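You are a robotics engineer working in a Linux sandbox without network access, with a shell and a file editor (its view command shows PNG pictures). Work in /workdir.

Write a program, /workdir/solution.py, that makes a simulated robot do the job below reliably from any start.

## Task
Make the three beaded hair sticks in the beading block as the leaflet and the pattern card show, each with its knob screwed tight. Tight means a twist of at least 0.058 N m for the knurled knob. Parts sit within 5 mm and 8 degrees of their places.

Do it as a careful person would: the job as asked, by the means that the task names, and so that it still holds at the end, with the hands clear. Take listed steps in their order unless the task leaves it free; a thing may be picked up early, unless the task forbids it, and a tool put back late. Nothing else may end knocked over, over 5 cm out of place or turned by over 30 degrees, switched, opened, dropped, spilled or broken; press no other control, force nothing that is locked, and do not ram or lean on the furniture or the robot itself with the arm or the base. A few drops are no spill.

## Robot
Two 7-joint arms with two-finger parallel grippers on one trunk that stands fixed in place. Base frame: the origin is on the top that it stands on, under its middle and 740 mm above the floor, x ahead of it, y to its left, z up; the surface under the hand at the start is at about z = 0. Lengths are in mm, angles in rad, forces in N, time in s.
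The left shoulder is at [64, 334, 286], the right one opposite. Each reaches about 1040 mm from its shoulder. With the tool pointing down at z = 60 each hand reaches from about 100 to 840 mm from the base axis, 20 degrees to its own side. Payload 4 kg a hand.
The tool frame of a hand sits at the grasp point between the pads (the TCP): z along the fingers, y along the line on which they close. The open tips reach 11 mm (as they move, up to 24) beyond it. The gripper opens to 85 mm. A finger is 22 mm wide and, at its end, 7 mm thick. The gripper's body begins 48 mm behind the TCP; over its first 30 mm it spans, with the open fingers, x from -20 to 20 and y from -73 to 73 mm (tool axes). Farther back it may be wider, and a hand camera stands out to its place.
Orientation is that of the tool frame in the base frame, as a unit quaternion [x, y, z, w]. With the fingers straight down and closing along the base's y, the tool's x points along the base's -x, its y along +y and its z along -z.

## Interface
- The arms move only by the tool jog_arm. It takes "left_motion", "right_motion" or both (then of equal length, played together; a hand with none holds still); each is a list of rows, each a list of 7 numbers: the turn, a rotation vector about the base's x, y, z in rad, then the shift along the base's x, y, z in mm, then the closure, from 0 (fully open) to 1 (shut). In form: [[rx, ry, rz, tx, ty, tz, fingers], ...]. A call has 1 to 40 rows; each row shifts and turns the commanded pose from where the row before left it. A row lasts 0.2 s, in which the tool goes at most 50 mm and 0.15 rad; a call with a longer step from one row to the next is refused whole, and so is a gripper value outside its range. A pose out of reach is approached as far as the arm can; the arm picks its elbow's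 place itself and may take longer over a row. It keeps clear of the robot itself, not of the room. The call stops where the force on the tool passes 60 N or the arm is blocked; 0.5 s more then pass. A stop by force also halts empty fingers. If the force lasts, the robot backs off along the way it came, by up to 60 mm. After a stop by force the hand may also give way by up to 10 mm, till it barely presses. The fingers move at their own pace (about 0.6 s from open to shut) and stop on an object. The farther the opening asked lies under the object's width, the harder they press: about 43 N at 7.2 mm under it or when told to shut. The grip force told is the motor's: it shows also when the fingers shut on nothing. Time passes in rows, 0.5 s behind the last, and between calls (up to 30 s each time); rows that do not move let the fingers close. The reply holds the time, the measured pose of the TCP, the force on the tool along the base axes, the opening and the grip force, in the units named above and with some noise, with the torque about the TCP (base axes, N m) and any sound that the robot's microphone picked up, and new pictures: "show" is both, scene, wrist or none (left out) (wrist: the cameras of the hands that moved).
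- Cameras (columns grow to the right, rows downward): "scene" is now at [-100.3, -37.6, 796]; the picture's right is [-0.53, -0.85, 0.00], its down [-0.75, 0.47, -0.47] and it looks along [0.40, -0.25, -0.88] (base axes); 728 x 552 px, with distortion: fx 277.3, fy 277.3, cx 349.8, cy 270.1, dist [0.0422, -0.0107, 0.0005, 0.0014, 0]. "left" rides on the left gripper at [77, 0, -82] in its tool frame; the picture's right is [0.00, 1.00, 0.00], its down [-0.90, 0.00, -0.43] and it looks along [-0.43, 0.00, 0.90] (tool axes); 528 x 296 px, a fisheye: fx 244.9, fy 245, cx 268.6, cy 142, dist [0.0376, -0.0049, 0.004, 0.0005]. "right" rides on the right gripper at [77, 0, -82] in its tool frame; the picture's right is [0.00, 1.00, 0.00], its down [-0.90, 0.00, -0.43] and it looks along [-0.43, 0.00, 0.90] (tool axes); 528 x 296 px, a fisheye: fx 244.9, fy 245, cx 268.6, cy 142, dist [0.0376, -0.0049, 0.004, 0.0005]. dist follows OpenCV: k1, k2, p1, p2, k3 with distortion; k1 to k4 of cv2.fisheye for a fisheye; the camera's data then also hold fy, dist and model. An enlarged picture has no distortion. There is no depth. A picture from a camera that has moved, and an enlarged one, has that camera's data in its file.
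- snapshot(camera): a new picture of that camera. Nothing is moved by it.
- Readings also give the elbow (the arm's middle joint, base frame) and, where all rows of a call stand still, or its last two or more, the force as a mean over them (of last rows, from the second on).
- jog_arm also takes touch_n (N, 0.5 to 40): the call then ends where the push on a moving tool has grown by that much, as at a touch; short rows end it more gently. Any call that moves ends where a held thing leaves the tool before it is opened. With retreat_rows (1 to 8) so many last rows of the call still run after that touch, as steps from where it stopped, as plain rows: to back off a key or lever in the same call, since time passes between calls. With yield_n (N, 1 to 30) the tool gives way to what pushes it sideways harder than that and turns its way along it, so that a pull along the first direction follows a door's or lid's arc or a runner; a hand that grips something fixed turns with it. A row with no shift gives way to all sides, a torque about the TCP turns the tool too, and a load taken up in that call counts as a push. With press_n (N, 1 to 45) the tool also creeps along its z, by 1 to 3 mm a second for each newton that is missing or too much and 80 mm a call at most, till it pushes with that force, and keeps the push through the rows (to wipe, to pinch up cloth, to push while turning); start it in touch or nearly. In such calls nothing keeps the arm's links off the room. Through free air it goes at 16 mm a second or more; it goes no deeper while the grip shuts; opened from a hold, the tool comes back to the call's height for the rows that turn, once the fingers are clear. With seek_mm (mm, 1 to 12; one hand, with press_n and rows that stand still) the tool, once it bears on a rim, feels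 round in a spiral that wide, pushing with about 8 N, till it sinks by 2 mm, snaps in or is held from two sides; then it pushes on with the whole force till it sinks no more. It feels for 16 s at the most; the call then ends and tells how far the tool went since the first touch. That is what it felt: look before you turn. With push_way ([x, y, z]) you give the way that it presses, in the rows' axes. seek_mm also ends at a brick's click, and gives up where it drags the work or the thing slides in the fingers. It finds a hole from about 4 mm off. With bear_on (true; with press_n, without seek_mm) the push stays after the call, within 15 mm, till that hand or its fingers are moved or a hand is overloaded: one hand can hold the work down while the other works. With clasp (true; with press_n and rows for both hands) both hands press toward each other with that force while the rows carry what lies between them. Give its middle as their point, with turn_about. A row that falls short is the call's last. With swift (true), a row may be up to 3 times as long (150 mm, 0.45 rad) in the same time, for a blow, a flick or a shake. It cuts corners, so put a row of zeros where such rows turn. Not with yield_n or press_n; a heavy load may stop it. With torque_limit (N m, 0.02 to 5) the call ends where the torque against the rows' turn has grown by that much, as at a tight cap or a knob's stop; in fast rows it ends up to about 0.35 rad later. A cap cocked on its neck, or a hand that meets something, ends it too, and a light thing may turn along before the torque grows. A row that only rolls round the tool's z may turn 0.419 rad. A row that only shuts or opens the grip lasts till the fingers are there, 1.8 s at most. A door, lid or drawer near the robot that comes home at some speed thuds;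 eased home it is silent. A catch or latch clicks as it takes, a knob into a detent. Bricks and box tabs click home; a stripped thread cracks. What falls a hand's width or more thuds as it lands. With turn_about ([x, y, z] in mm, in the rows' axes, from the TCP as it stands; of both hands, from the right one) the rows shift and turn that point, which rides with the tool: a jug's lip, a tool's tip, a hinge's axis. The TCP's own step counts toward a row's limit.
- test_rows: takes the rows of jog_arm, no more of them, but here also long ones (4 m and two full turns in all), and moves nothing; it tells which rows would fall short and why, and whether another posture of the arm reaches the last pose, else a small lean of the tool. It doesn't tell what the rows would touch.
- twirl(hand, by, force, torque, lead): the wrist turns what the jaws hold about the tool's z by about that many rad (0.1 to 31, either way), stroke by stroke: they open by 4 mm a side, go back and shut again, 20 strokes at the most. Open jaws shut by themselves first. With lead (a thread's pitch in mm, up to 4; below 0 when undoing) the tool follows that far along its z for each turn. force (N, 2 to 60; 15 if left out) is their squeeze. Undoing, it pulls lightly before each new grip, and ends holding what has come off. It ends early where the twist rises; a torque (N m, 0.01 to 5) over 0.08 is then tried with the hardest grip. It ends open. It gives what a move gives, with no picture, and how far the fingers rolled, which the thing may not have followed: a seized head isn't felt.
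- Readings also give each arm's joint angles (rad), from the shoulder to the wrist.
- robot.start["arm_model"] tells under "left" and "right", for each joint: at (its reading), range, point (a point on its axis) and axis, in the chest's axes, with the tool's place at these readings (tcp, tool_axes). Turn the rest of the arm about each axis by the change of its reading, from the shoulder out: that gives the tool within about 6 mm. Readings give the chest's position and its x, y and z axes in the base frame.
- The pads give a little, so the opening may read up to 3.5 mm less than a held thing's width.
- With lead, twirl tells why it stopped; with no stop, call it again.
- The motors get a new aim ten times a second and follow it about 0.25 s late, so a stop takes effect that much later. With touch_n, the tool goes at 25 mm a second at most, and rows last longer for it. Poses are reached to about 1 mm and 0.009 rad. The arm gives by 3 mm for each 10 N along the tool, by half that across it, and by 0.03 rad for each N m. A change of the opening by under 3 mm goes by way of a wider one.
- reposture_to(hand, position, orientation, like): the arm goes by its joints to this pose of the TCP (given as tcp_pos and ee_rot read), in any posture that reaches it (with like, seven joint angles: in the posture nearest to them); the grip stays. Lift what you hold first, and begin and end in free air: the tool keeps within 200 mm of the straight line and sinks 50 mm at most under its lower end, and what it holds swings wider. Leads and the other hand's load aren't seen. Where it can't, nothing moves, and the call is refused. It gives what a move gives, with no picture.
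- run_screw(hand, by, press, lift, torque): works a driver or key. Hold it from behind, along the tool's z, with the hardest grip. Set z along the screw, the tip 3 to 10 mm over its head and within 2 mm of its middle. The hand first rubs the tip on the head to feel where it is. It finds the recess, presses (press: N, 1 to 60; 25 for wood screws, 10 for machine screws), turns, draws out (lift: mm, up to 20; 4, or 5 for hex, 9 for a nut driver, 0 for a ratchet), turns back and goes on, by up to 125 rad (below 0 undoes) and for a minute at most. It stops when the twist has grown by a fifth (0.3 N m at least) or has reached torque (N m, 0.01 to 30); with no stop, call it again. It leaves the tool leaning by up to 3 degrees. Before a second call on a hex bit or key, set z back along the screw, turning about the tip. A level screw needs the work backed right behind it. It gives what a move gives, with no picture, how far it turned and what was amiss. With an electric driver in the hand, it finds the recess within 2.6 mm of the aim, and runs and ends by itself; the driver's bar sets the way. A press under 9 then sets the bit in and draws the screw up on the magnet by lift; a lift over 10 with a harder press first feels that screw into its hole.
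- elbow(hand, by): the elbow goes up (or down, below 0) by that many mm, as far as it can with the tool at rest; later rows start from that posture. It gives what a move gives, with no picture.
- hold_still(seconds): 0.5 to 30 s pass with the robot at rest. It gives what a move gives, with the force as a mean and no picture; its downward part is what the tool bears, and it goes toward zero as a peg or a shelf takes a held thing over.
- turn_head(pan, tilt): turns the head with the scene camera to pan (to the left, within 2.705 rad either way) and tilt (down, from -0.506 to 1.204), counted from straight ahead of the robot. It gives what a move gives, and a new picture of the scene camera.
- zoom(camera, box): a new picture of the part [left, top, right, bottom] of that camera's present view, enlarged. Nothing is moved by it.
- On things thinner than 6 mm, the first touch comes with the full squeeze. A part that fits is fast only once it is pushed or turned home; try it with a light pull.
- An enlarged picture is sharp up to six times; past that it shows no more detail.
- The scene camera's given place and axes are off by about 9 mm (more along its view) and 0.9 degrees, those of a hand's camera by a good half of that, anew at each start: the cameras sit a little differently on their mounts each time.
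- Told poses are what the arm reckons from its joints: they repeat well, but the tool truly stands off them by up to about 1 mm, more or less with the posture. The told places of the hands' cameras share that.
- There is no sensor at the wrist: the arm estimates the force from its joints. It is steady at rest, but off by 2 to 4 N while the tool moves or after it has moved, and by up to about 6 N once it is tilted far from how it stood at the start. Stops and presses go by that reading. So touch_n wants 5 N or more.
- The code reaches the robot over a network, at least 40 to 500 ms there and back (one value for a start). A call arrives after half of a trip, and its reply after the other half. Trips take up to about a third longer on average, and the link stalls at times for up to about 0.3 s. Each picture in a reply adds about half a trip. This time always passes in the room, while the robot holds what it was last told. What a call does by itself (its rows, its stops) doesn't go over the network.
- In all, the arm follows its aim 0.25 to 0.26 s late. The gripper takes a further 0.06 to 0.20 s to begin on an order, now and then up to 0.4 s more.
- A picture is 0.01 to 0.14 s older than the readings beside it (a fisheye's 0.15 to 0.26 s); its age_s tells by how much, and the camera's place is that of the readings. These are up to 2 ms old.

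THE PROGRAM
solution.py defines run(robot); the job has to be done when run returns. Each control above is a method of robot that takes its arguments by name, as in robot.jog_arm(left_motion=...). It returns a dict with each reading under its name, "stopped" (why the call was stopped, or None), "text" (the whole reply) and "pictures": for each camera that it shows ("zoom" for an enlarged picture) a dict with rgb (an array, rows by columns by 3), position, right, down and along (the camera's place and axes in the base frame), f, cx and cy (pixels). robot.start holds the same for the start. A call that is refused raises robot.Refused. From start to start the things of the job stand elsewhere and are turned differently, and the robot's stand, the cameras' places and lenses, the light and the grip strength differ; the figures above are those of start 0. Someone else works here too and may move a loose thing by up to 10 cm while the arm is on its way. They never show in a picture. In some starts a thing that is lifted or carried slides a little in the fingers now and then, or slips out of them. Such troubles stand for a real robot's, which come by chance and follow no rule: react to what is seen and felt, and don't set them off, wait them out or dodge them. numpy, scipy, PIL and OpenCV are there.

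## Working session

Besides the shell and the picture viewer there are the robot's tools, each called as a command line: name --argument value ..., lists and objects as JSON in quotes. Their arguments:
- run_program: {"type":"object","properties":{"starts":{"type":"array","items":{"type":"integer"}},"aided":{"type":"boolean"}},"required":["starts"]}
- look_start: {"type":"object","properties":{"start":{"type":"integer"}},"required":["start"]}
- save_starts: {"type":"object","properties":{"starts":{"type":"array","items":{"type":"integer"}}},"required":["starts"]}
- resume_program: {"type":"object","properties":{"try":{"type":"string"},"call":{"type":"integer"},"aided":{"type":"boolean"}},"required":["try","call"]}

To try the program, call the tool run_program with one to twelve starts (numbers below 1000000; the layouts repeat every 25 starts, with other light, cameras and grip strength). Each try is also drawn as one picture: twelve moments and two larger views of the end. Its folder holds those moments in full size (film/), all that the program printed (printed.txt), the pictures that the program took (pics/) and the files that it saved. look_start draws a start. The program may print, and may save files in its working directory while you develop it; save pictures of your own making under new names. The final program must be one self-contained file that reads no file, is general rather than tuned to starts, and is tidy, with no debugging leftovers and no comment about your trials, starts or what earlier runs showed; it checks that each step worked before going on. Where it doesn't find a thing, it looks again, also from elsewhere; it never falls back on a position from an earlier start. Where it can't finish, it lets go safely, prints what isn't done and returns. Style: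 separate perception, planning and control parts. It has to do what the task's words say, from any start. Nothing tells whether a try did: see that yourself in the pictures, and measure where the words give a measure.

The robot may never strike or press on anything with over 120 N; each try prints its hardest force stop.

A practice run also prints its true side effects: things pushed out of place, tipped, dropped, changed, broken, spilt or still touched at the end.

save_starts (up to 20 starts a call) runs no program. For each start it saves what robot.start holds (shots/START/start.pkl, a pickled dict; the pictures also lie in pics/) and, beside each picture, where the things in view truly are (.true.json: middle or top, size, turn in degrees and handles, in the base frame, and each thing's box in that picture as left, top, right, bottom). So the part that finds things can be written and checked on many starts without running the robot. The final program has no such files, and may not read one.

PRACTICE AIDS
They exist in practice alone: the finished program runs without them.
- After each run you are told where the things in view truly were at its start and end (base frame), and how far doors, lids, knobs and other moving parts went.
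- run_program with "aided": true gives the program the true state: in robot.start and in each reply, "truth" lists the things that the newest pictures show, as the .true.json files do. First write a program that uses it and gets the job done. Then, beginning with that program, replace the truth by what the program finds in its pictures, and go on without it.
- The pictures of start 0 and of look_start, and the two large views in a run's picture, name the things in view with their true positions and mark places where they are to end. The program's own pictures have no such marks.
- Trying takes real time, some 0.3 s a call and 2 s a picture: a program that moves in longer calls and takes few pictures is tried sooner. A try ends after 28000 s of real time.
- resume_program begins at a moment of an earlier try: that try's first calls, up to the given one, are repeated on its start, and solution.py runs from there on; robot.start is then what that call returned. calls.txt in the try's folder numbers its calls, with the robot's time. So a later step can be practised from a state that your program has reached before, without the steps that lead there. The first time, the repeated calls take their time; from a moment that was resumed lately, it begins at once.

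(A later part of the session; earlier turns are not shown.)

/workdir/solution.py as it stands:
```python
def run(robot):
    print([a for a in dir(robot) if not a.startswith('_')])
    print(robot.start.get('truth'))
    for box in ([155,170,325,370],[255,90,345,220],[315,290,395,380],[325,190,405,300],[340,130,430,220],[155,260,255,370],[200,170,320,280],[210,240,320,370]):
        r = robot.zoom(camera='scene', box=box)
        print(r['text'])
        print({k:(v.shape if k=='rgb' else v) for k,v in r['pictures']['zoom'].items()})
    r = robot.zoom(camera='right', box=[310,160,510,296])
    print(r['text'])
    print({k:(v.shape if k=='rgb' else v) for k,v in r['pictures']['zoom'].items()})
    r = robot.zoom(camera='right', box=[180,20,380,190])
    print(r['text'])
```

View /workdir/runs/003_start0/pics/001_zoom.png

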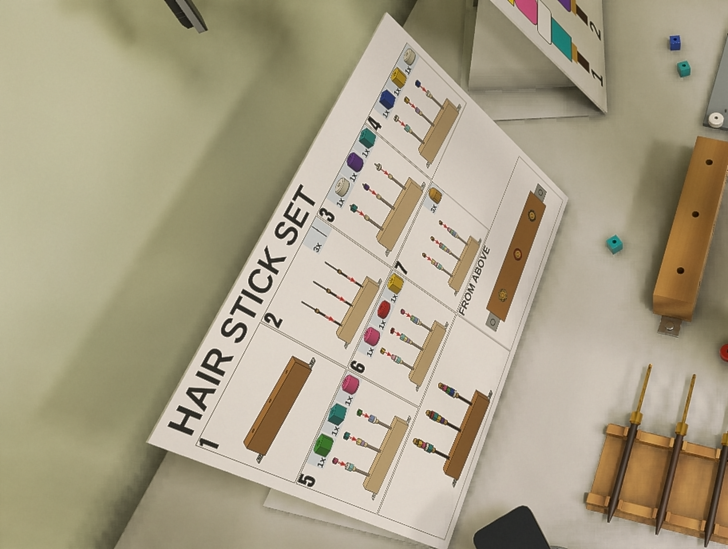

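View /workdir/runs/003_start0/pics/002_zoom.png

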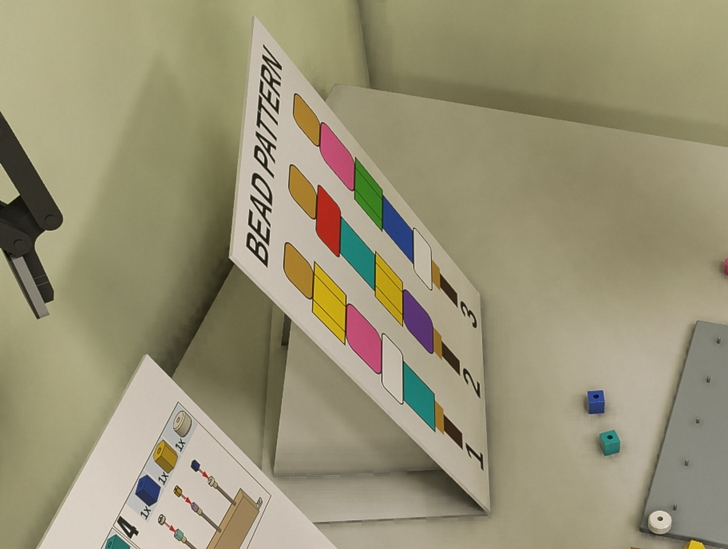

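View /workdir/runs/003_start0/pics/003_zoom.png

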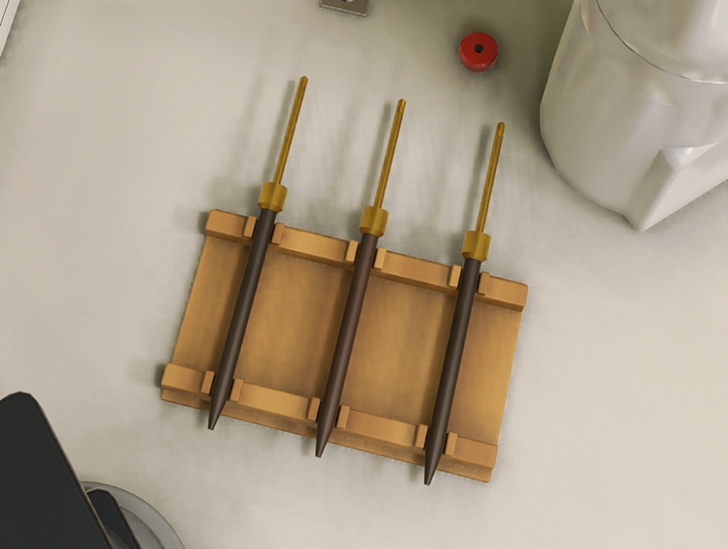

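View /workdir/runs/003_start0/pics/004_zoom.png

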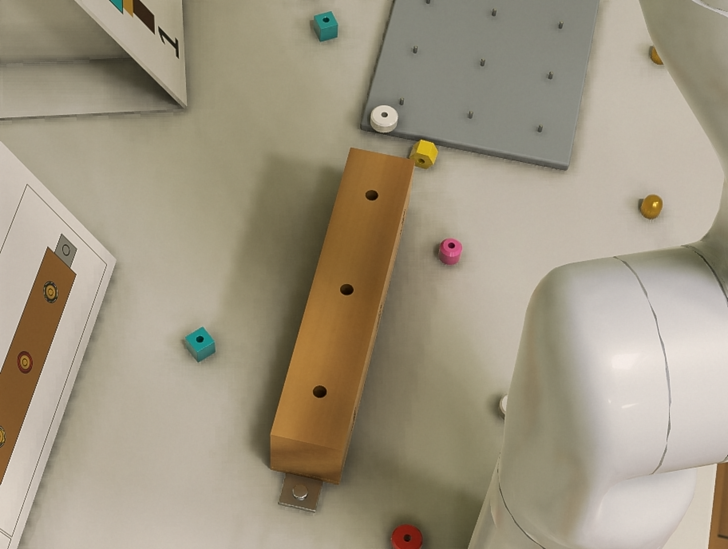

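View /workdir/runs/003_start0/film.png

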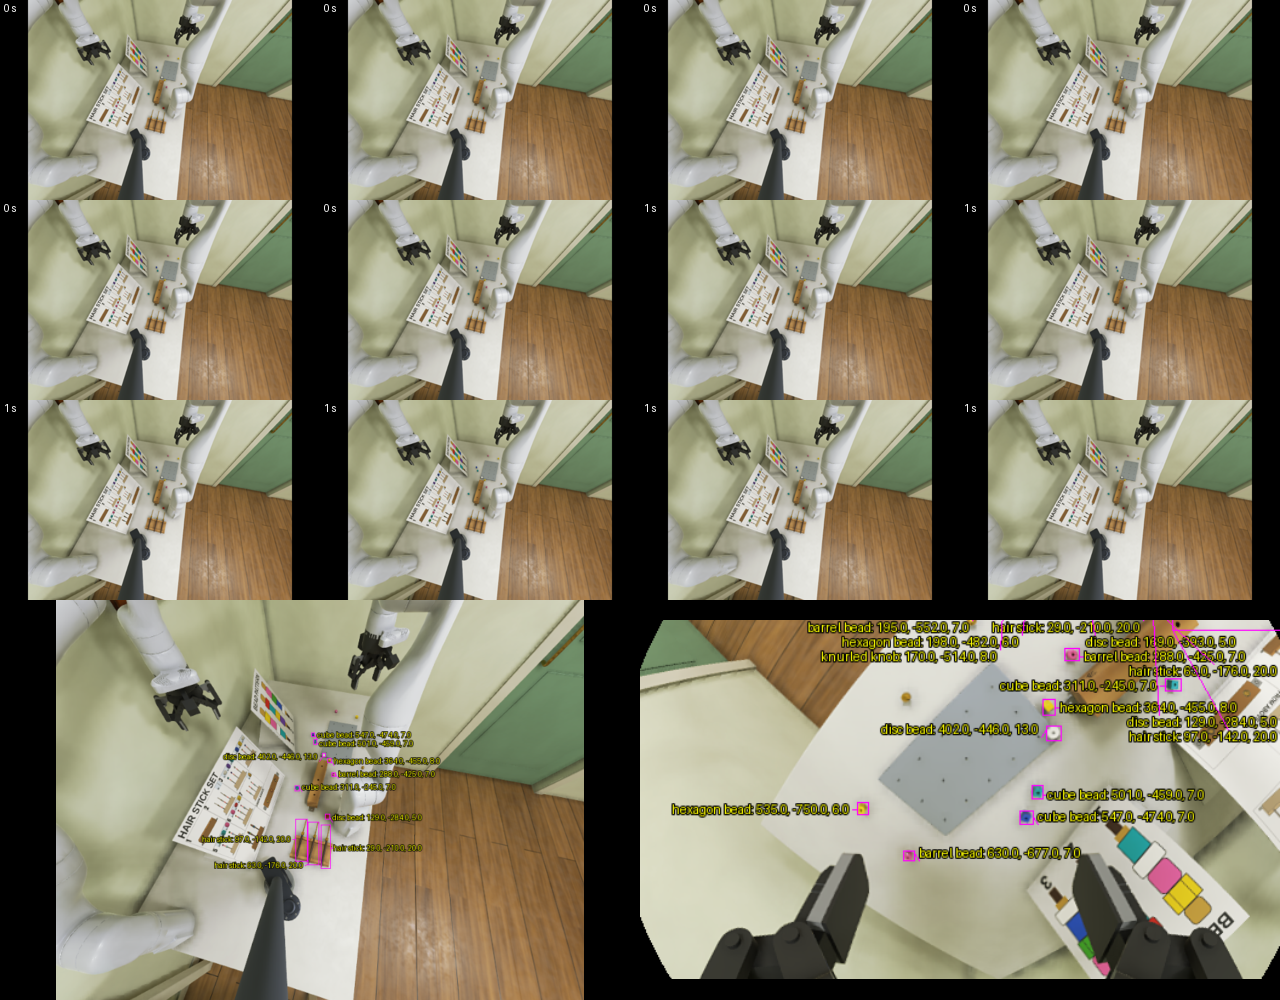

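```bash
cd /workdir; mkdir -p dev; python3 - <<'EOF'
import cv2, numpy as np
im=cv2.imread('runs/003_start0/pics/001_zoom.png')
src=np.float32([[147,441],[388,12],[568,199],[440,560]])
dst=np.float32([[0,0],[1400,0],[1400,1000],[0,1000]])
H=cv2.getPerspectiveTransform(src,dst)
cv2.imwrite('dev/leaf.png',cv2.warpPerspective(im,H,(1400,1000),flags=cv2.INTER_CUBIC))
EOF
```

```text
(no output)
```

View /workdir/dev/leaf.png

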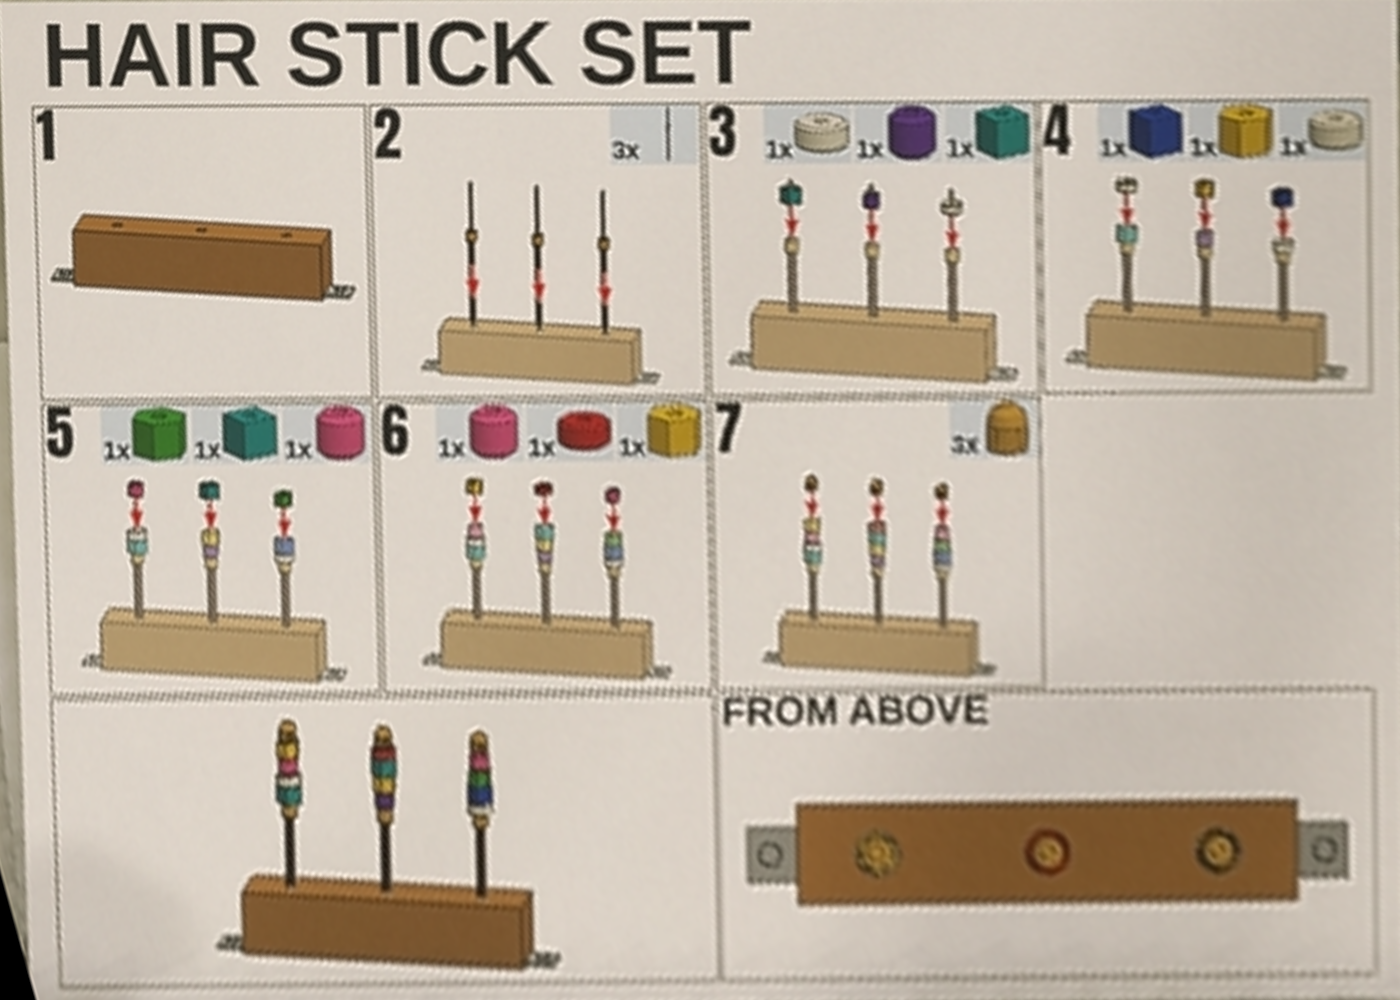

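```bash
cd /workdir; python3 - <<'EOF'
import cv2, numpy as np, pickle
ims=[]
for s in range(20):
    st=pickle.load(open(f'shots/{s}/start.pkl','rb'))
    print(s,st['left_tcp_pos'],st['right_tcp_pos'],st['head pan, tilt'],st['pictures']['scene']['position'],st['pictures']['scene']['f'],st['pictures']['right']['f'], st['pictures']['right']['age_s'], st['right_joint angles'])
    im=st['pictures']['scene']['rgb'][70:430,100:460,::-1].copy()
    cv2.putText(im,str(s),(5,20),0,0.7,(0,0,255),2)
    ims.append(im)
cv2.imwrite('dev/m1.png',np.vstack([np.hstack(ims[i*4:i*4+4]) for i in range(3)]))
cv2.imwrite('dev/m2.png',np.vstack([np.hstack(ims[i*4:i*4+4]) for i in range(3,5)]))
EOF
```

```text
0 [459.3, -28.5, 365.8] [377.3, -570.1, 352.2] [-0.56, 1.079] [-100.3  -37.6  796. ] 277.3 244.9 0.247 [-0.358, 0.206, 0.374, 1.491, -0.075, 1.459, -2.409]
1 [542.2, -39.1, 289.5] [499.9, -517.3, 316.2] [-0.813, 1.025] [-108.6  -54.2  799.9] 322.4 244.9 0.196 [0.087, 0.475, 0.813, 1.332, -0.34, 1.475, -2.442]
2 [456.8, -48.5, 364.3] [352.5, -518.2, 361.4] [-0.883, 0.983] [-110.6  -60.1  803.2] 308.9 244.9 0.24 [-0.178, 0.08, 0.438, 1.606, -0.033, 1.464, -2.522]
3 [458.7, -25.2, 365.1] [366.5, -482.2, 364.2] [-0.843, 1.037] [-110.9  -55.2  799. ] 342.9 244.9 0.213 [-0.021, 0.063, 0.483, 1.616, -0.031, 1.47, -2.634]
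4 [459.0, -26.9, 365.0] [406.7, -615.7, 311.9] [-0.909, 1.117] [-118.5  -53.4  793.4] 309.7 244.9 0.238 [-0.536, 0.34, 0.227, 1.429, -0.077, 1.381, -2.375]
5 [456.8, -56.8, 365.2] [411.6, -489.5, 309.6] [-0.74, 1.11] [-109.7  -46.   793.9] 311.6 244.9 0.183 [0.253, 0.241, 0.867, 1.653, -0.187, 1.335, -2.496]
6 [453.9, -74.9, 359.4] [377.7, -525.5, 311.1] [-0.913, 0.986] [-112.5  -61.4  802.8] 295.7 244.9 0.173 [-0.176, 0.166, 0.454, 1.677, -0.075, 1.316, -2.498]
7 [369.9, -68.5, 363.5] [368.7, -507.3, 333.5] [-0.545, 0.979] [-93.1 -40.5 803.4] 283.0 244.9 0.22 [0.003, 0.115, 0.604, 1.669, -0.066, 1.379, -2.532]
8 [370.4, -68.8, 365.1] [442.9, -608.6, 292.9] [-0.897, 1.018] [-113.   -58.7  800.4] 343.7 244.9 0.23 [-0.358, 0.419, 0.422, 1.4, -0.171, 1.36, -2.358]
9 [456.7, -51.4, 364.9] [351.1, -519.2, 358.8] [-0.92, 1.121] [-119.3  -53.5  793.2] 280.4 244.9 0.254 [-0.185, 0.079, 0.436, 1.616, -0.035, 1.456, -2.517]
10 [369.2, -70.3, 349.0] [425.8, -513.0, 323.4] [-0.716, 1.056] [-105.4  -47.5  797.7] 380.5 244.9 0.218 [0.143, 0.288, 0.822, 1.548, -0.213, 1.398, -2.445]
11 [455.5, -59.9, 365.1] [412.1, -472.7, 304.3] [-0.56, 1.079] [-100.1  -37.6  796. ] 285.4 244.9 0.16 [0.332, 0.232, 0.906, 1.684, -0.188, 1.316, -2.534]
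12 [542.8, -25.3, 297.3] [418.3, -518.5, 334.4] [-1.018, 1.141] [-125.5  -55.8  791.7] 292.4 244.9 0.201 [0.136, 0.269, 0.829, 1.532, -0.199, 1.426, -2.436]
13 [457.6, -44.0, 365.1] [497.3, -564.4, 257.3] [-0.777, 1.025] [-106.6  -52.4  800. ] 295.2 244.9 0.216 [-0.12, 0.524, 0.618, 1.4, -0.304, 1.314, -2.391]
14 [457.8, -43.2, 365.0] [399.0, -611.8, 311.6] [-0.754, 0.981] [-103.2  -53.5  803.3] 346.8 244.9 0.187 [-0.538, 0.321, 0.225, 1.461, -0.072, 1.368, -2.375]
15 [458.8, -27.4, 365.1] [469.2, -559.1, 266.7] [-0.717, 1.042] [-104.7  -48.3  798.6] 332.0 244.9 0.17 [-0.141, 0.443, 0.569, 1.478, -0.243, 1.292, -2.409]
16 [542.8, -20.6, 283.4] [480.2, -527.9, 323.4] [-0.553, 0.995] [-94.6 -40.5 802.2] 353.7 244.9 0.197 [0.061, 0.433, 0.798, 1.361, -0.305, 1.471, -2.419]
17 [455.9, -55.8, 364.9] [209.7, -781.6, 306.9] [-0.456, 1.068] [-95.8 -31.4 796.9] 367.6 244.9 0.171 [-0.803, 0.457, 0.724, 1.363, -0.3, 1.431, -1.625]
18 [458.8, -33.8, 365.3] [430.6, -616.4, 294.5] [-0.918, 1.133] [-119.8  -52.7  792.3] 293.2 244.9 0.181 [-0.522, 0.396, 0.209, 1.405, -0.082, 1.351, -2.409]
19 [452.1, -83.8, 300.7] [467.2, -580.1, 271.1] [-1.035, 1.096] [-124.7  -59.5  794.8] 325.0 244.9 0.165 [-0.209, 0.456, 0.536, 1.436, -0.234, 1.312, -2.381]
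```

View /workdir/dev/m1.png

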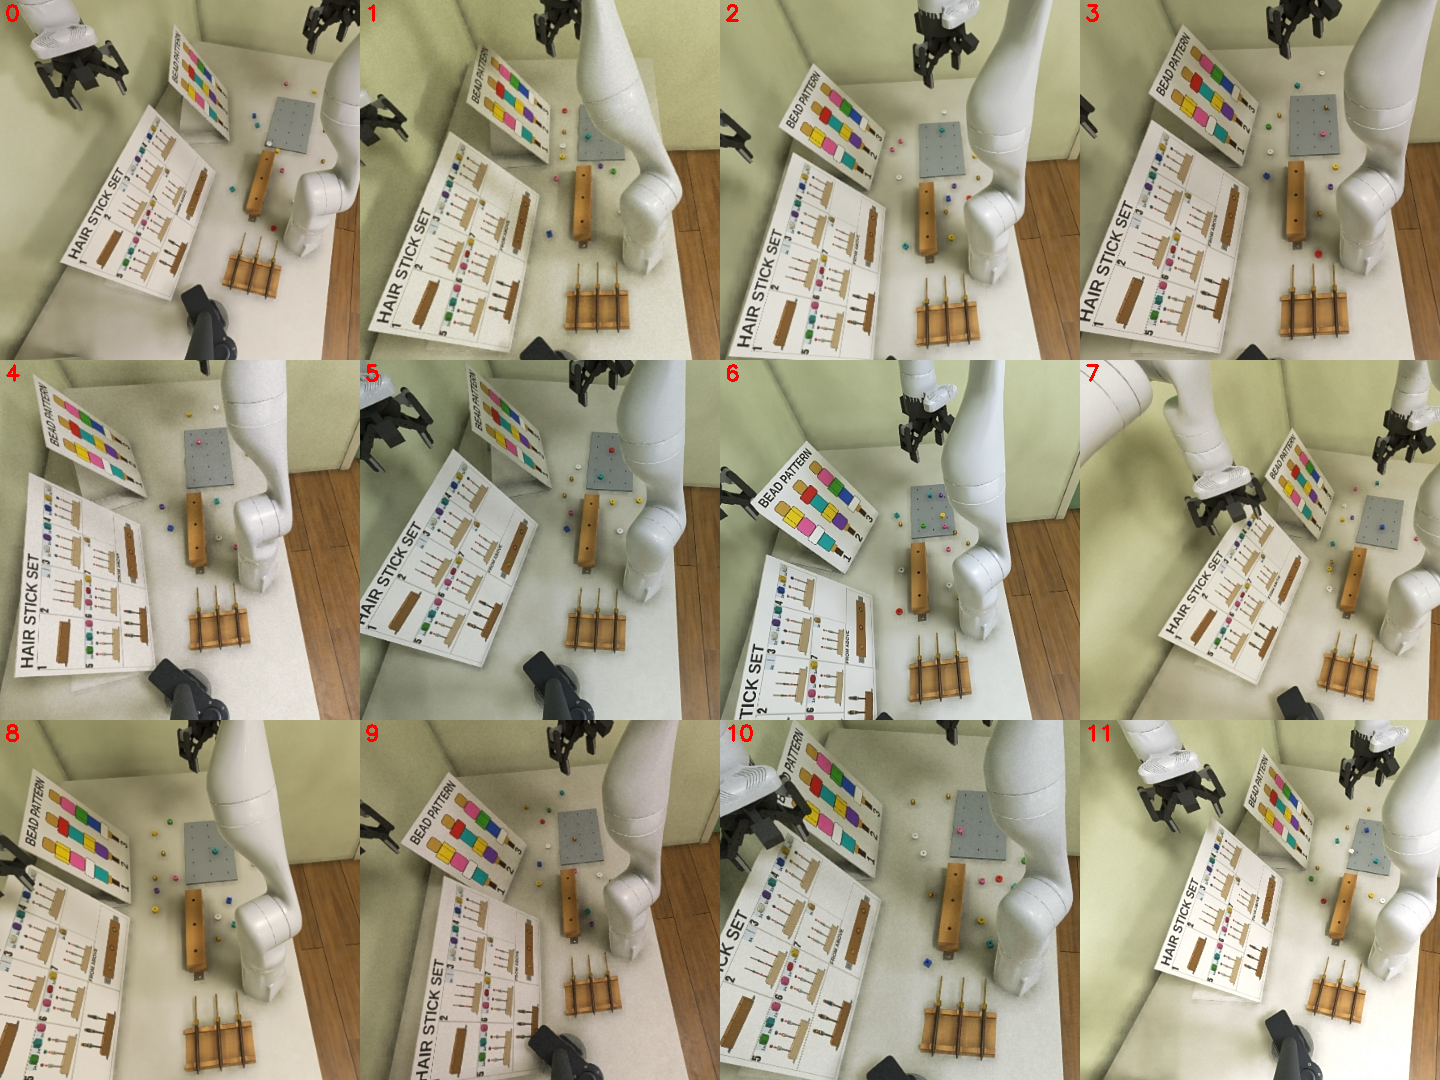

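```bash
cd /workdir; python3 - <<'EOF'
import json,glob,cv2,numpy as np
img=np.full((1000,1000,3),255,np.uint8)
def P(x,y): return (int(-y+50),int(900-x))
for s in range(20):
    seen={}
    for c in ('scene','right','left'):
        for t in json.load(open(f'/workdir/shots/{s}/pics/000_{c}.true.json'))['things']:
            seen[(t['name'],tuple(t['centre']))]=t
    print('start',s,len(seen),[ (t['name'],t['centre'],t['tilt'],t['foot_top_z']) for t in seen.values() if (t['tilt']!=0 or t['foot_top_z'][0]!=0) and t['name']!='hair stick'], set(tuple(t['centre'])+(t['yaw'],) for t in seen.values() if t['name']=='hair stick')=={(29,-210,20,45),(63,-176,20,45),(97,-142,20,45)})
    for t in seen.values():
        col={'hair':(0,0,0),'cube':(255,0,0),'disc':(0,0,255),'barr':(255,0,255),'hexa':(0,180,0),'knur':(0,160,200)}[t['name'][:4]]
        cv2.circle(img,P(*t['centre'][:2]),8,col,1 if t['tilt']==0 else -1)
    L=[np.array(t['centre'][:2]) for t in seen.values()]
    print('   min dist',min(np.linalg.norm(a-b) for i,a in enumerate(L) for b in L[:i]))
cv2.circle(img,P(60,-330),50,(0,0,0),1);cv2.circle(img,P(0,0),50,(0,0,0),1)
cv2.imwrite('dev/dist.png',img)
EOF
```

```text
start 0 16 [('hexagon bead', [364.0, -455.0, 8.0], 90, [0.0, 16.0]), ('disc bead', [402.0, -446.0, 13.0], 0, [8.0, 17.0])] True
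   min dist 39.05124837953327
start 1 16 [('cube bead', [452.0, -519.0, 15.0], 0, [8.0, 22.0])] True
   min dist 43.86342439892262
start 2 16 [('cube bead', [494.0, -632.0, 15.0], 0, [8.0, 22.0])] True
   min dist 46.52956049652737
start 3 16 [('barrel bead', [387.0, -553.0, 15.0], 0, [8.0, 22.0])] True
   min dist 48.08326112068523
start 4 16 [('barrel bead', [505.0, -594.0, 15.0], 0, [8.0, 22.0])] True
   min dist 47.50789408087881
start 5 16 [('cube bead', [409.0, -493.0, 15.0], 0, [8.0, 22.0]), ('disc bead', [473.0, -600.0, 13.0], 0, [8.0, 17.0])] True
   min dist 48.08326112068523
start 6 16 [('barrel bead', [352.0, -533.0, 15.0], 0, [8.0, 22.0]), ('hexagon bead', [389.0, -567.0, 14.0], 0, [8.0, 20.0]), ('barrel bead', [460.0, -638.0, 15.0], 0, [8.0, 22.0]), ('cube bead', [491.0, -613.0, 15.0], 0, [8.0, 22.0]), ('hexagon bead', [411.0, -491.0, 14.0], 0, [8.0, 20.0])] True
   min dist 39.824615503479755
start 7 16 [('cube bead', [410.0, -550.0, 15.0], 0, [8.0, 22.0])] True
   min dist 38.897300677553446
start 8 16 [('cube bead', [421.0, -572.0, 15.0], 0, [8.0, 22.0])] True
   min dist 48.08326112068523
start 9 16 [('knurled knob', [443.0, -543.0, 16.0], 0, [8.0, 23.0])] True
   min dist 46.04345773288535
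start 10 16 [('barrel bead', [454.0, -504.0, 15.0], 0, [8.0, 22.0])] True
   min dist 44.294469180700204
start 11 16 [('disc bead', [459.0, -485.0, 13.0], 0, [8.0, 17.0]), ('cube bead', [374.0, -532.0, 15.0], 0, [8.0, 22.0]), ('cube bead', [513.0, -590.0, 15.0], 0, [8.0, 22.0])] True
   min dist 41.593268686170845
start 12 16 [('barrel bead', [319.0, -534.0, 15.0], 0, [8.0, 22.0])] True
   min dist 42.485291572496
start 13 16 [('cube bead', [494.0, -648.0, 15.0], 0, [8.0, 22.0]), ('hexagon bead', [435.0, -570.0, 14.0], 0, [8.0, 20.0]), ('barrel bead', [369.0, -558.0, 15.0], 0, [8.0, 22.0])] True
   min dist 48.08326112068523
start 14 16 [('disc bead', [363.0, -539.0, 13.0], 0, [8.0, 17.0]), ('disc bead', [427.0, -565.0, 13.0], 0, [8.0, 17.0])] True
   min dist 43.01162633521314
start 15 16 [('cube bead', [399.0, -482.0, 15.0], 0, [8.0, 22.0]), ('barrel bead', [427.0, -551.0, 15.0], 0, [8.0, 22.0]), ('hexagon bead', [502.0, -594.0, 14.0], 0, [8.0, 20.0]), ('barrel bead', [510.0, -660.0, 15.0], 0, [8.0, 22.0])] True
   min dist 42.638011210655684
start 16 16 [('disc bead', [372.0, -540.0, 13.0], 0, [8.0, 17.0]), ('knurled knob', [459.0, -646.0, 16.0], 0, [8.0, 23.0])] True
   min dist 48.08326112068523
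start 17 16 [('disc bead', [411.0, -522.0, 13.0], 0, [8.0, 17.0]), ('disc bead', [460.0, -473.0, 9.0], 36, [-2.0, 21.0]), ('cube bead', [505.0, -640.0, 15.0], 0, [8.0, 22.0])] True
   min dist 39.0
start 18 16 [('disc bead', [376.0, -518.0, 13.0], 0, [8.0, 17.0]), ('cube bead', [395.0, -558.0, 15.0], 0, [8.0, 22.0]), ('hexagon bead', [437.0, -498.0, 14.0], 0, [8.0, 20.0])] True
   min dist 38.01315561749642
start 19 16 [('hexagon bead', [422.0, -535.0, 14.0], 0, [8.0, 20.0]), ('disc bead', [361.0, -534.0, 13.0], 0, [8.0, 17.0]), ('cube bead', [426.0, -612.0, 15.0], 0, [8.0, 22.0])] True
   min dist 46.57252408878007
```

View /workdir/dev/dist.png

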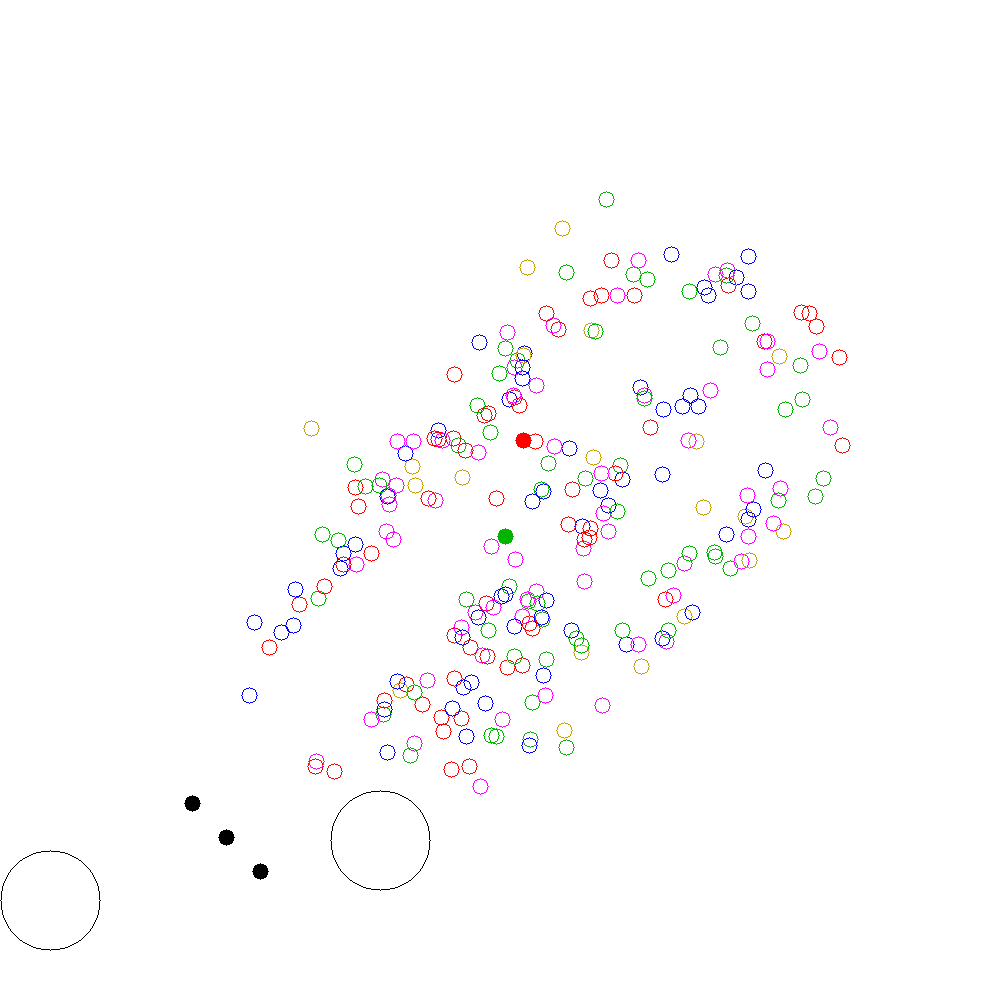

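```bash
cd /workdir; cat > dev/base.py <<'EOF'
import math, pickle
import numpy as np
import cv2
from scipy.spatial.transform import Rotation as Rot

UP = np.array([0., 0., 1.])
def unit(v):
    v = np.asarray(v, float); return v / np.linalg.norm(v)
def heading(a):
    return np.array([math.cos(a), math.sin(a), 0.])
def tool_frame(az, lean=0.0):
    """Camera side (tool x) toward azimuth az; lean>0 tips the fingers toward the camera side."""
    h = heading(az)
    z = -UP * math.cos(lean) + h * math.sin(lean)
    x = h * math.cos(lean) + UP * math.sin(lean)
    return np.column_stack([x, np.cross(z, x), z])

class Hand:
    def __init__(self, robot, side):
        self.robot, self.side = robot, side
        self.closure = 0.0
        self.take(robot.start)
        self.cp, self.cR = self.p.copy(), self.R.copy()
    def take(self, r):
        s = self.side
        if s + '_tcp_pos' in r:
            self.p = np.array(r[s + '_tcp_pos'], float)
            self.R = Rot.from_quat(r[s + '_ee_rot']).as_matrix()
            self.q = np.array(r[s + '_joint angles'])
            self.opening = r[s + '_opening']
            self.force = np.array(r[s + '_ft_force'])
        self.last = r
        return r
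    def rows(self, p, R, step=40., turn=0.13, closure=None):
        c = self.closure if closure is None else closure
        d = np.asarray(p, float) - self.p
        w = Rot.from_matrix(R @ self.R.T).as_rotvec()
        n = max(1, math.ceil(np.linalg.norm(d) / step), math.ceil(np.linalg.norm(w) / turn))
        return [[*(w / n), *(d / n), c]] * n
    def jog(self, rows, **kw):
        rows = [[float(x) for x in r] for r in rows]
        self.closure = rows[-1][6]
        return self.take(self.robot.jog_arm(**{self.side + '_motion': rows}, **kw))
    def go(self, p, R=None, step=40., turn=0.13, closure=None, **kw):
        R = self.R if R is None else R
        r = self.jog(self.rows(p, R, step, turn, closure), **kw)
        e = self.p - p; a = Rot.from_matrix(self.R @ R.T).as_rotvec()
        print(self.side, 'go', np.round(p, 1), 'err', np.round(e, 1), np.round(a, 3), 'q', self.q, 'F', self.force, r['stopped'], 't', r['t'])
        return r
    def grip(self, opening):
        return self.jog([[0, 0, 0, 0, 0, 0, 1 - opening / 85.]])
EOF
cat > dev/e1.py <<'EOF'
def run(robot):
    R = Hand(robot, 'right'); L = Hand(robot, 'left')
    d = math.radians
    r = R.go([380, -420, 260], tool_frame(d(225)), show='both'); print(r['text'])
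    r = R.go([380, -420, 260], tool_frame(d(225)))
    r = R.go([350, -330, 150], tool_frame(d(225)), show='wrist')
    robot.zoom(camera='right', box=[130, 0, 400, 296])
    r = R.go([300, -560, 200], tool_frame(d(225)), show='wrist')
    print(robot.test_rows(right_motion=[[0,0,0,-150,100,-190,0]]))
    r = R.go([300, -450, 80], tool_frame(d(225), d(-20)), show='wrist')
    robot.zoom(camera='right', box=[130, 0, 400, 296])
    r = R.go([300, -450, 200], tool_frame(d(225), d(0)))
    r = R.go([430, -520, 70], tool_frame(d(225), d(0)), show='wrist')
    robot.zoom(camera='right', box=[130, 0, 400, 296])
    r = R.go([400, -600, 300], tool_frame(d(225), d(0)), show='both')
    for pan, tilt in ((0, 1.0), (0.9, 1.0), (-0.3, 0.3), (-1.6, 0.8)):
        r = robot.turn_head(pan=pan, tilt=tilt)
    print(r['text'])
EOF
cat > dev/mk.sh <<'EOF'
#!/bin/bash
cd /workdir; cat "$@" > solution.py
EOF
chmod +x dev/mk.sh; dev/mk.sh dev/base.py dev/e1.py
```

```text
(no output)
```

run_program --starts '[0]'

```text
start 0: the program ran to its end; ended at 24 s after 16 calls; force stops 0; side effects: none; picture: runs/004_start0/film.png
truly, at the start (base frame, mm): hair stick middle [29.0, -210.0, 20.0], turned 45.0 degrees; cube bead middle [311.0, -245.0, 7.0], turned -130.0 degrees; disc bead middle [169.0, -393.0, 5.0], turned -77.0 degrees; barrel bead middle [288.0, -425.0, 7.0], turned -44.0 degrees; hexagon bead middle [364.0, -455.0, 8.0], turned -155.0 degrees; hair stick middle [63.0, -176.0, 20.0], turned 45.0 degrees; barrel bead middle [195.0, -552.0, 7.0], turned 27.0 degrees; hexagon bead middle [535.0, -750.0, 6.0], turned -71.0 degrees; cube bead middle [501.0, -459.0, 7.0], turned -56.0 degrees; disc bead middle [129.0, -284.0, 5.0], turned 165.0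 degrees; hair stick middle [97.0, -142.0, 20.0], turned 45.0 degrees; disc bead middle [402.0, -446.0, 13.0], turned 44.0 degrees; cube bead middle [547.0, -474.0, 7.0], turned 110.0 degrees; hexagon bead middle [198.0, -482.0, 6.0], turned 57.0 degrees; barrel bead middle [630.0, -677.0, 7.0], turned -158.0 degrees; knurled knob middle [170.0, -514.0, 8.0], turned -144.0 degrees
truly, at the end (base frame, mm): hair stick middle [29.0, -210.0, 20.0], turned 45.0 degrees; cube bead middle [311.0, -245.0, 7.0], turned -130.0 degrees; disc bead middle [169.0, -393.0, 5.0], turned -77.0 degrees; barrel bead middle [288.0, -425.0, 7.0], turned -44.0 degrees; hexagon bead middle [364.0, -455.0, 8.0], turned -155.0 degrees; hair stick middle [63.0, -176.0, 20.0], turned 45.0 degrees; barrel bead middle [195.0, -552.0, 7.0], turned 27.0 degrees; hexagon bead middle [535.0, -750.0, 6.0], turned -71.0 degrees; cube bead middle [501.0, -459.0, 7.0], turned -56.0 degrees; disc bead middle [129.0, -284.0, 5.0], turned 165.0 degrees; hair stick middle [97.0, -142.0, 20.0], turned 45.0 degrees; disc bead middle [402.0, -446.0, 13.0], turned 44.0 degrees; cube bead middle [547.0, -474.0, 7.0], turned 110.0 degrees; hexagon bead middle [198.0, -482.0, 6.0], turned 57.0 degrees; barrel bead middle [630.0, -677.0, 7.0], turned -158.0 degrees; knurled knob middle [170.0, -514.0, 8.0], turned -144.0 degrees
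ow a turn about the tool's z of: [1.047, -5.236]
chest position: [-0.1, -0.1, 285.9]
chest axes: [[1.0, 0.0, 0.0], [0.0, 1.0, 0.0], [0.0, 0.0, 1.0]]
head pan, tilt: [-0.56, 1.079]
right go [ 380 -420  260] err [-0.1 -0.5 -0.1] [ 0.006  0.002 -0.001] q [-0.15   0.113  0.15   1.899 -0.023  1.133 -2.051] F [ 0.4 -0.8  0.4] None t 2.9
right go [ 350 -330  150] err [ 0.3  0.6 -0.5] [-0.003  0.007 -0.001] q [ 0.044  0.209  0.051  2.222 -0.01   0.717 -2.344] F [-0.5  0.2  0. ] None t 4.3
right go [ 300 -560  200] err [0.9 0.3 0.4] [-0.001 -0.003  0.   ] q [-0.496  0.192  0.319  2.032 -0.077  0.925 -1.497] F [-1.2  1.5  0.3] None t 7.2
{'stopped': None, 'text': 'right hand would fall short: row 1 (row 1: joint 4 at its end (1 is at the shoulder); short by 96.0 mm and 0.0 rad; no clear posture reaches the last pose from here; it does with the tool turned by [0.192, 0.192, 0.0] rad about the base axes)', 'right hand would fall short': 'row 1 (row 1: joint 4 at its end (1 is at the shoulder); short by 96.0 mm and 0.0 rad; no clear posture reaches the last pose from here; it does with the tool turned by [0.192, 0.192, 0.0] rad about the base axes)', 'pictures': {}}
right go [ 300 -450   80] err [-1.4 -1.1  0.3] [-0.003 -0.003  0.004] q [-1.035  0.417 -0.199  2.443 -0.733  0.407 -0.805] F [ 1.8 -1.   1.3] None t 9.8
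right go [ 300 -450  200] err [0.1 0.  0.4] [-0.003  0.001 -0.006] q [-0.442  0.052  0.026  2.192  0.     0.895 -1.895] F [0.2 1.8 1.9] None t 11.8
right go [ 430 -520   70] err [ 0.7 -0.3 -1.4] [ 0.008 -0.003  0.005] q [-0.415  0.592  0.094  1.934 -0.103  0.621 -1.773] F [0.6 0.6 1.5] None t 13.5
right go [ 400 -600  300] err [0.4 0.9 0.5] [-0.001  0.002 -0.003] q [-0.559  0.311  0.155  1.506 -0.047  1.33  -1.642] F [ 0.  -0.4 -0.1] None t 16.4
t: 23.7
left_tcp_pos: [459.3, -28.5, 365.8]
left_ee_rot: [0.0, 1.0, -0.001, 0.002]
left_ft_force: [-0.8, 0.0, -0.6]
left_moment: [0.08, -0.12, -0.01]
left_opening: 85.1
left_grasp_force: 0.0
left_joint angles: [0.714, 0.56, -0.033, 0.906, 0.017, 1.672, 2.402]
left_elbow: [232.0, 188.0, 642.0]
right_tcp_pos: [400.3, -599.1, 300.5]
right_ee_rot: [-0.381, 0.924, 0.0, -0.001]
right_ft_force: [-0.5, -0.5, -0.6]
right_moment: [0.31, -0.18, 0.18]
right_opening: 85.1
right_grasp_force: 0.1
right_joint angles: [-0.559, 0.311, 0.155, 1.508, -0.047, 1.33, -1.641]
right_elbow: [167.0, -402.9, 685.9]
chest position: [-0.1, -0.1, 285.9]
chest axes: [[1.0, 0.0, 0.0], [0.0, 1.0, 0.0], [0.0, 0.0, 1.0]]
head pan, tilt: [-1.6, 0.798]
```

```bash
cd /workdir; head -c 1300 runs/004_start0/printed.txt; ls runs/004_start0/pics | grep png | tr '\n' ' '; cat > dev/mont.py <<'EOF'
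import sys, cv2, numpy as np
def mont(files, out, cols=3, w=None, labels=None):
    ims=[cv2.imread(f) if isinstance(f,str) else f for f in files]
    W=w or max(i.shape[1] for i in ims)
    ims=[cv2.resize(i,(W,int(round(i.shape[0]*W/i.shape[1]))),interpolation=cv2.INTER_AREA if W<i.shape[1] else cv2.INTER_CUBIC) for i in ims]
    for k,(i,f) in enumerate(zip(ims,files)):
        cv2.putText(i,labels[k] if labels else (f.split('/')[-1][:-4] if isinstance(f,str) else str(k)),(3,14),0,0.45,(0,0,255),1)
    rows=[]
    for k in range(0,len(ims),cols):
        r=ims[k:k+cols]; H=max(i.shape[0] for i in r)
        r=[np.pad(i,((0,H-i.shape[0]),(0,0),(0,0))) for i in r]
        r+= [np.zeros((H,W,3),np.uint8)]*(cols-len(r))
        rows.append(np.hstack(r))
    cv2.imwrite(out,np.vstack(rows))
if __name__=='__main__':
    mont(sys.argv[3:],'/workdir/dev/m.png',int(sys.argv[1]),int(sys.argv[2]))
EOF
cd runs/004_start0/pics; python3 /workdir/dev/mont.py 2 700 $(ls 00[1-9]_right.png 01?_right.png 2>/dev/null)
```

```text
right go [ 380 -420  260] err [-0.3 -0.2 -0.4] [-0.002 -0.005  0.   ] q [-0.145  0.108  0.148  1.908 -0.017  1.122 -2.056] F [0.2 0.3 1.4] None t 2.0
t: 2.0
left_tcp_pos: [459.3, -28.5, 365.8]
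left_ee_rot: [0.0, 1.0, -0.001, 0.002]
left_ft_force: [-0.8, 0.8, -0.7]
left_moment: [-0.07, -0.1, 0.06]
left_opening: 85.1
left_grasp_force: 0.1
left_joint angles: [0.714, 0.56, -0.031, 0.906, 0.017, 1.672, 2.402]
left_elbow: [232.0, 188.0, 642.0]
right_tcp_pos: [379.7, -420.2, 259.6]
right_ee_rot: [-0.383, 0.924, -0.002, 0.002]
right_ft_force: [0.2, 0.3, 1.4]
right_moment: [0.15, 0.09, 0.33]
right_opening: 85.1
right_grasp_force: 0.1
right_joint angles: [-0.145, 0.108, 0.148, 1.908, -0.017, 1.122, -2.056]
right_elbow: [104.9, -341.9, 704.0]
right joints allow a turn about the tool's z of: [1.047, -5.236]
chest position: [-0.1, -0.1, 285.9]
chest axes: [[1.0, 0.0, 0.0], [0.0, 1.0, 0.0], [0.0, 0.0, 1.0]]
head pan, tilt: [-0.56, 1.079]
right go [ 380 -420  260] err [-0.1 -0.5 -0.1] [ 0.006  0.002 -0.001] q [-0.15   0.113  0.15   1.899 -0.023  1.133 -2.051] F [ 0.4 -0.8  0.4] None t 2.9
right go [ 350 -330  150] err [ 0.3  0.6 -0.5] [-0.003  0.007 -0.001] q [ 0.044  0.209  0.051  2.222 -0.01   0.717 -2.344] F [-0.5  0.2  0. ] None t 4.3
right go [ 300 -560  200] err [0.9 0.3 0.4] [-0.001 -0.0000_left.png 000_right.png 000_scene.png 001_right.png 001_scene.png 003_right.png 004_zoom.png 005_right.png 008_right.png 009_zoom.png 011_right.png 013_zoom.png 014_right.png 014_scene.png 015_scene.png 016_scene.png 017_scene.png 018_scene.png 
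```

View /workdir/dev/m.png

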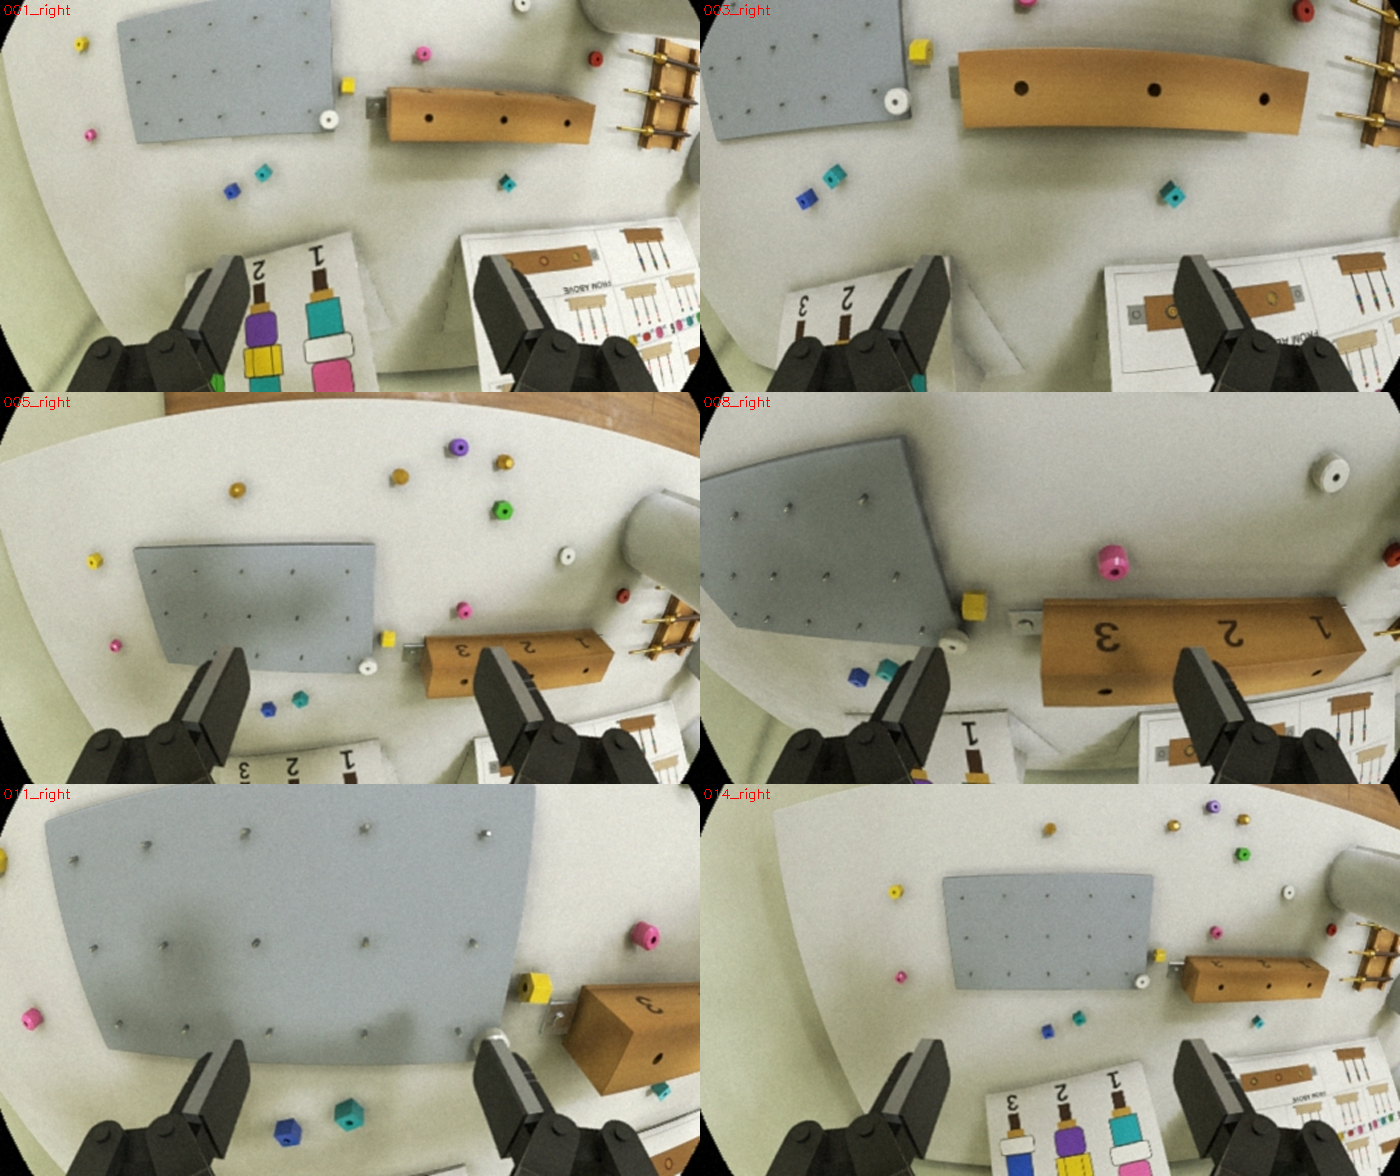

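```bash
cd /workdir/runs/004_start0/pics; python3 /workdir/dev/mont.py 3 500 004_zoom.png 009_zoom.png 013_zoom.png 014_scene.png 015_scene.png 016_scene.png 017_scene.png 018_scene.png; cat 004_zoom.json; python3 -c "
import cv2; print(cv2.imread('004_zoom.png').shape)"
```

```text
{"position": [296.9, -384.2, 232.4], "right": [-0.7057, 0.7085, 0.0035], "down": [0.6427, 0.6381, 0.424], "along": [0.2981, 0.3014, -0.9057], "f": 345.1, "cx": 271.9, "cy": 250.0, "age_s": 0.235}(528, 528, 3)
```

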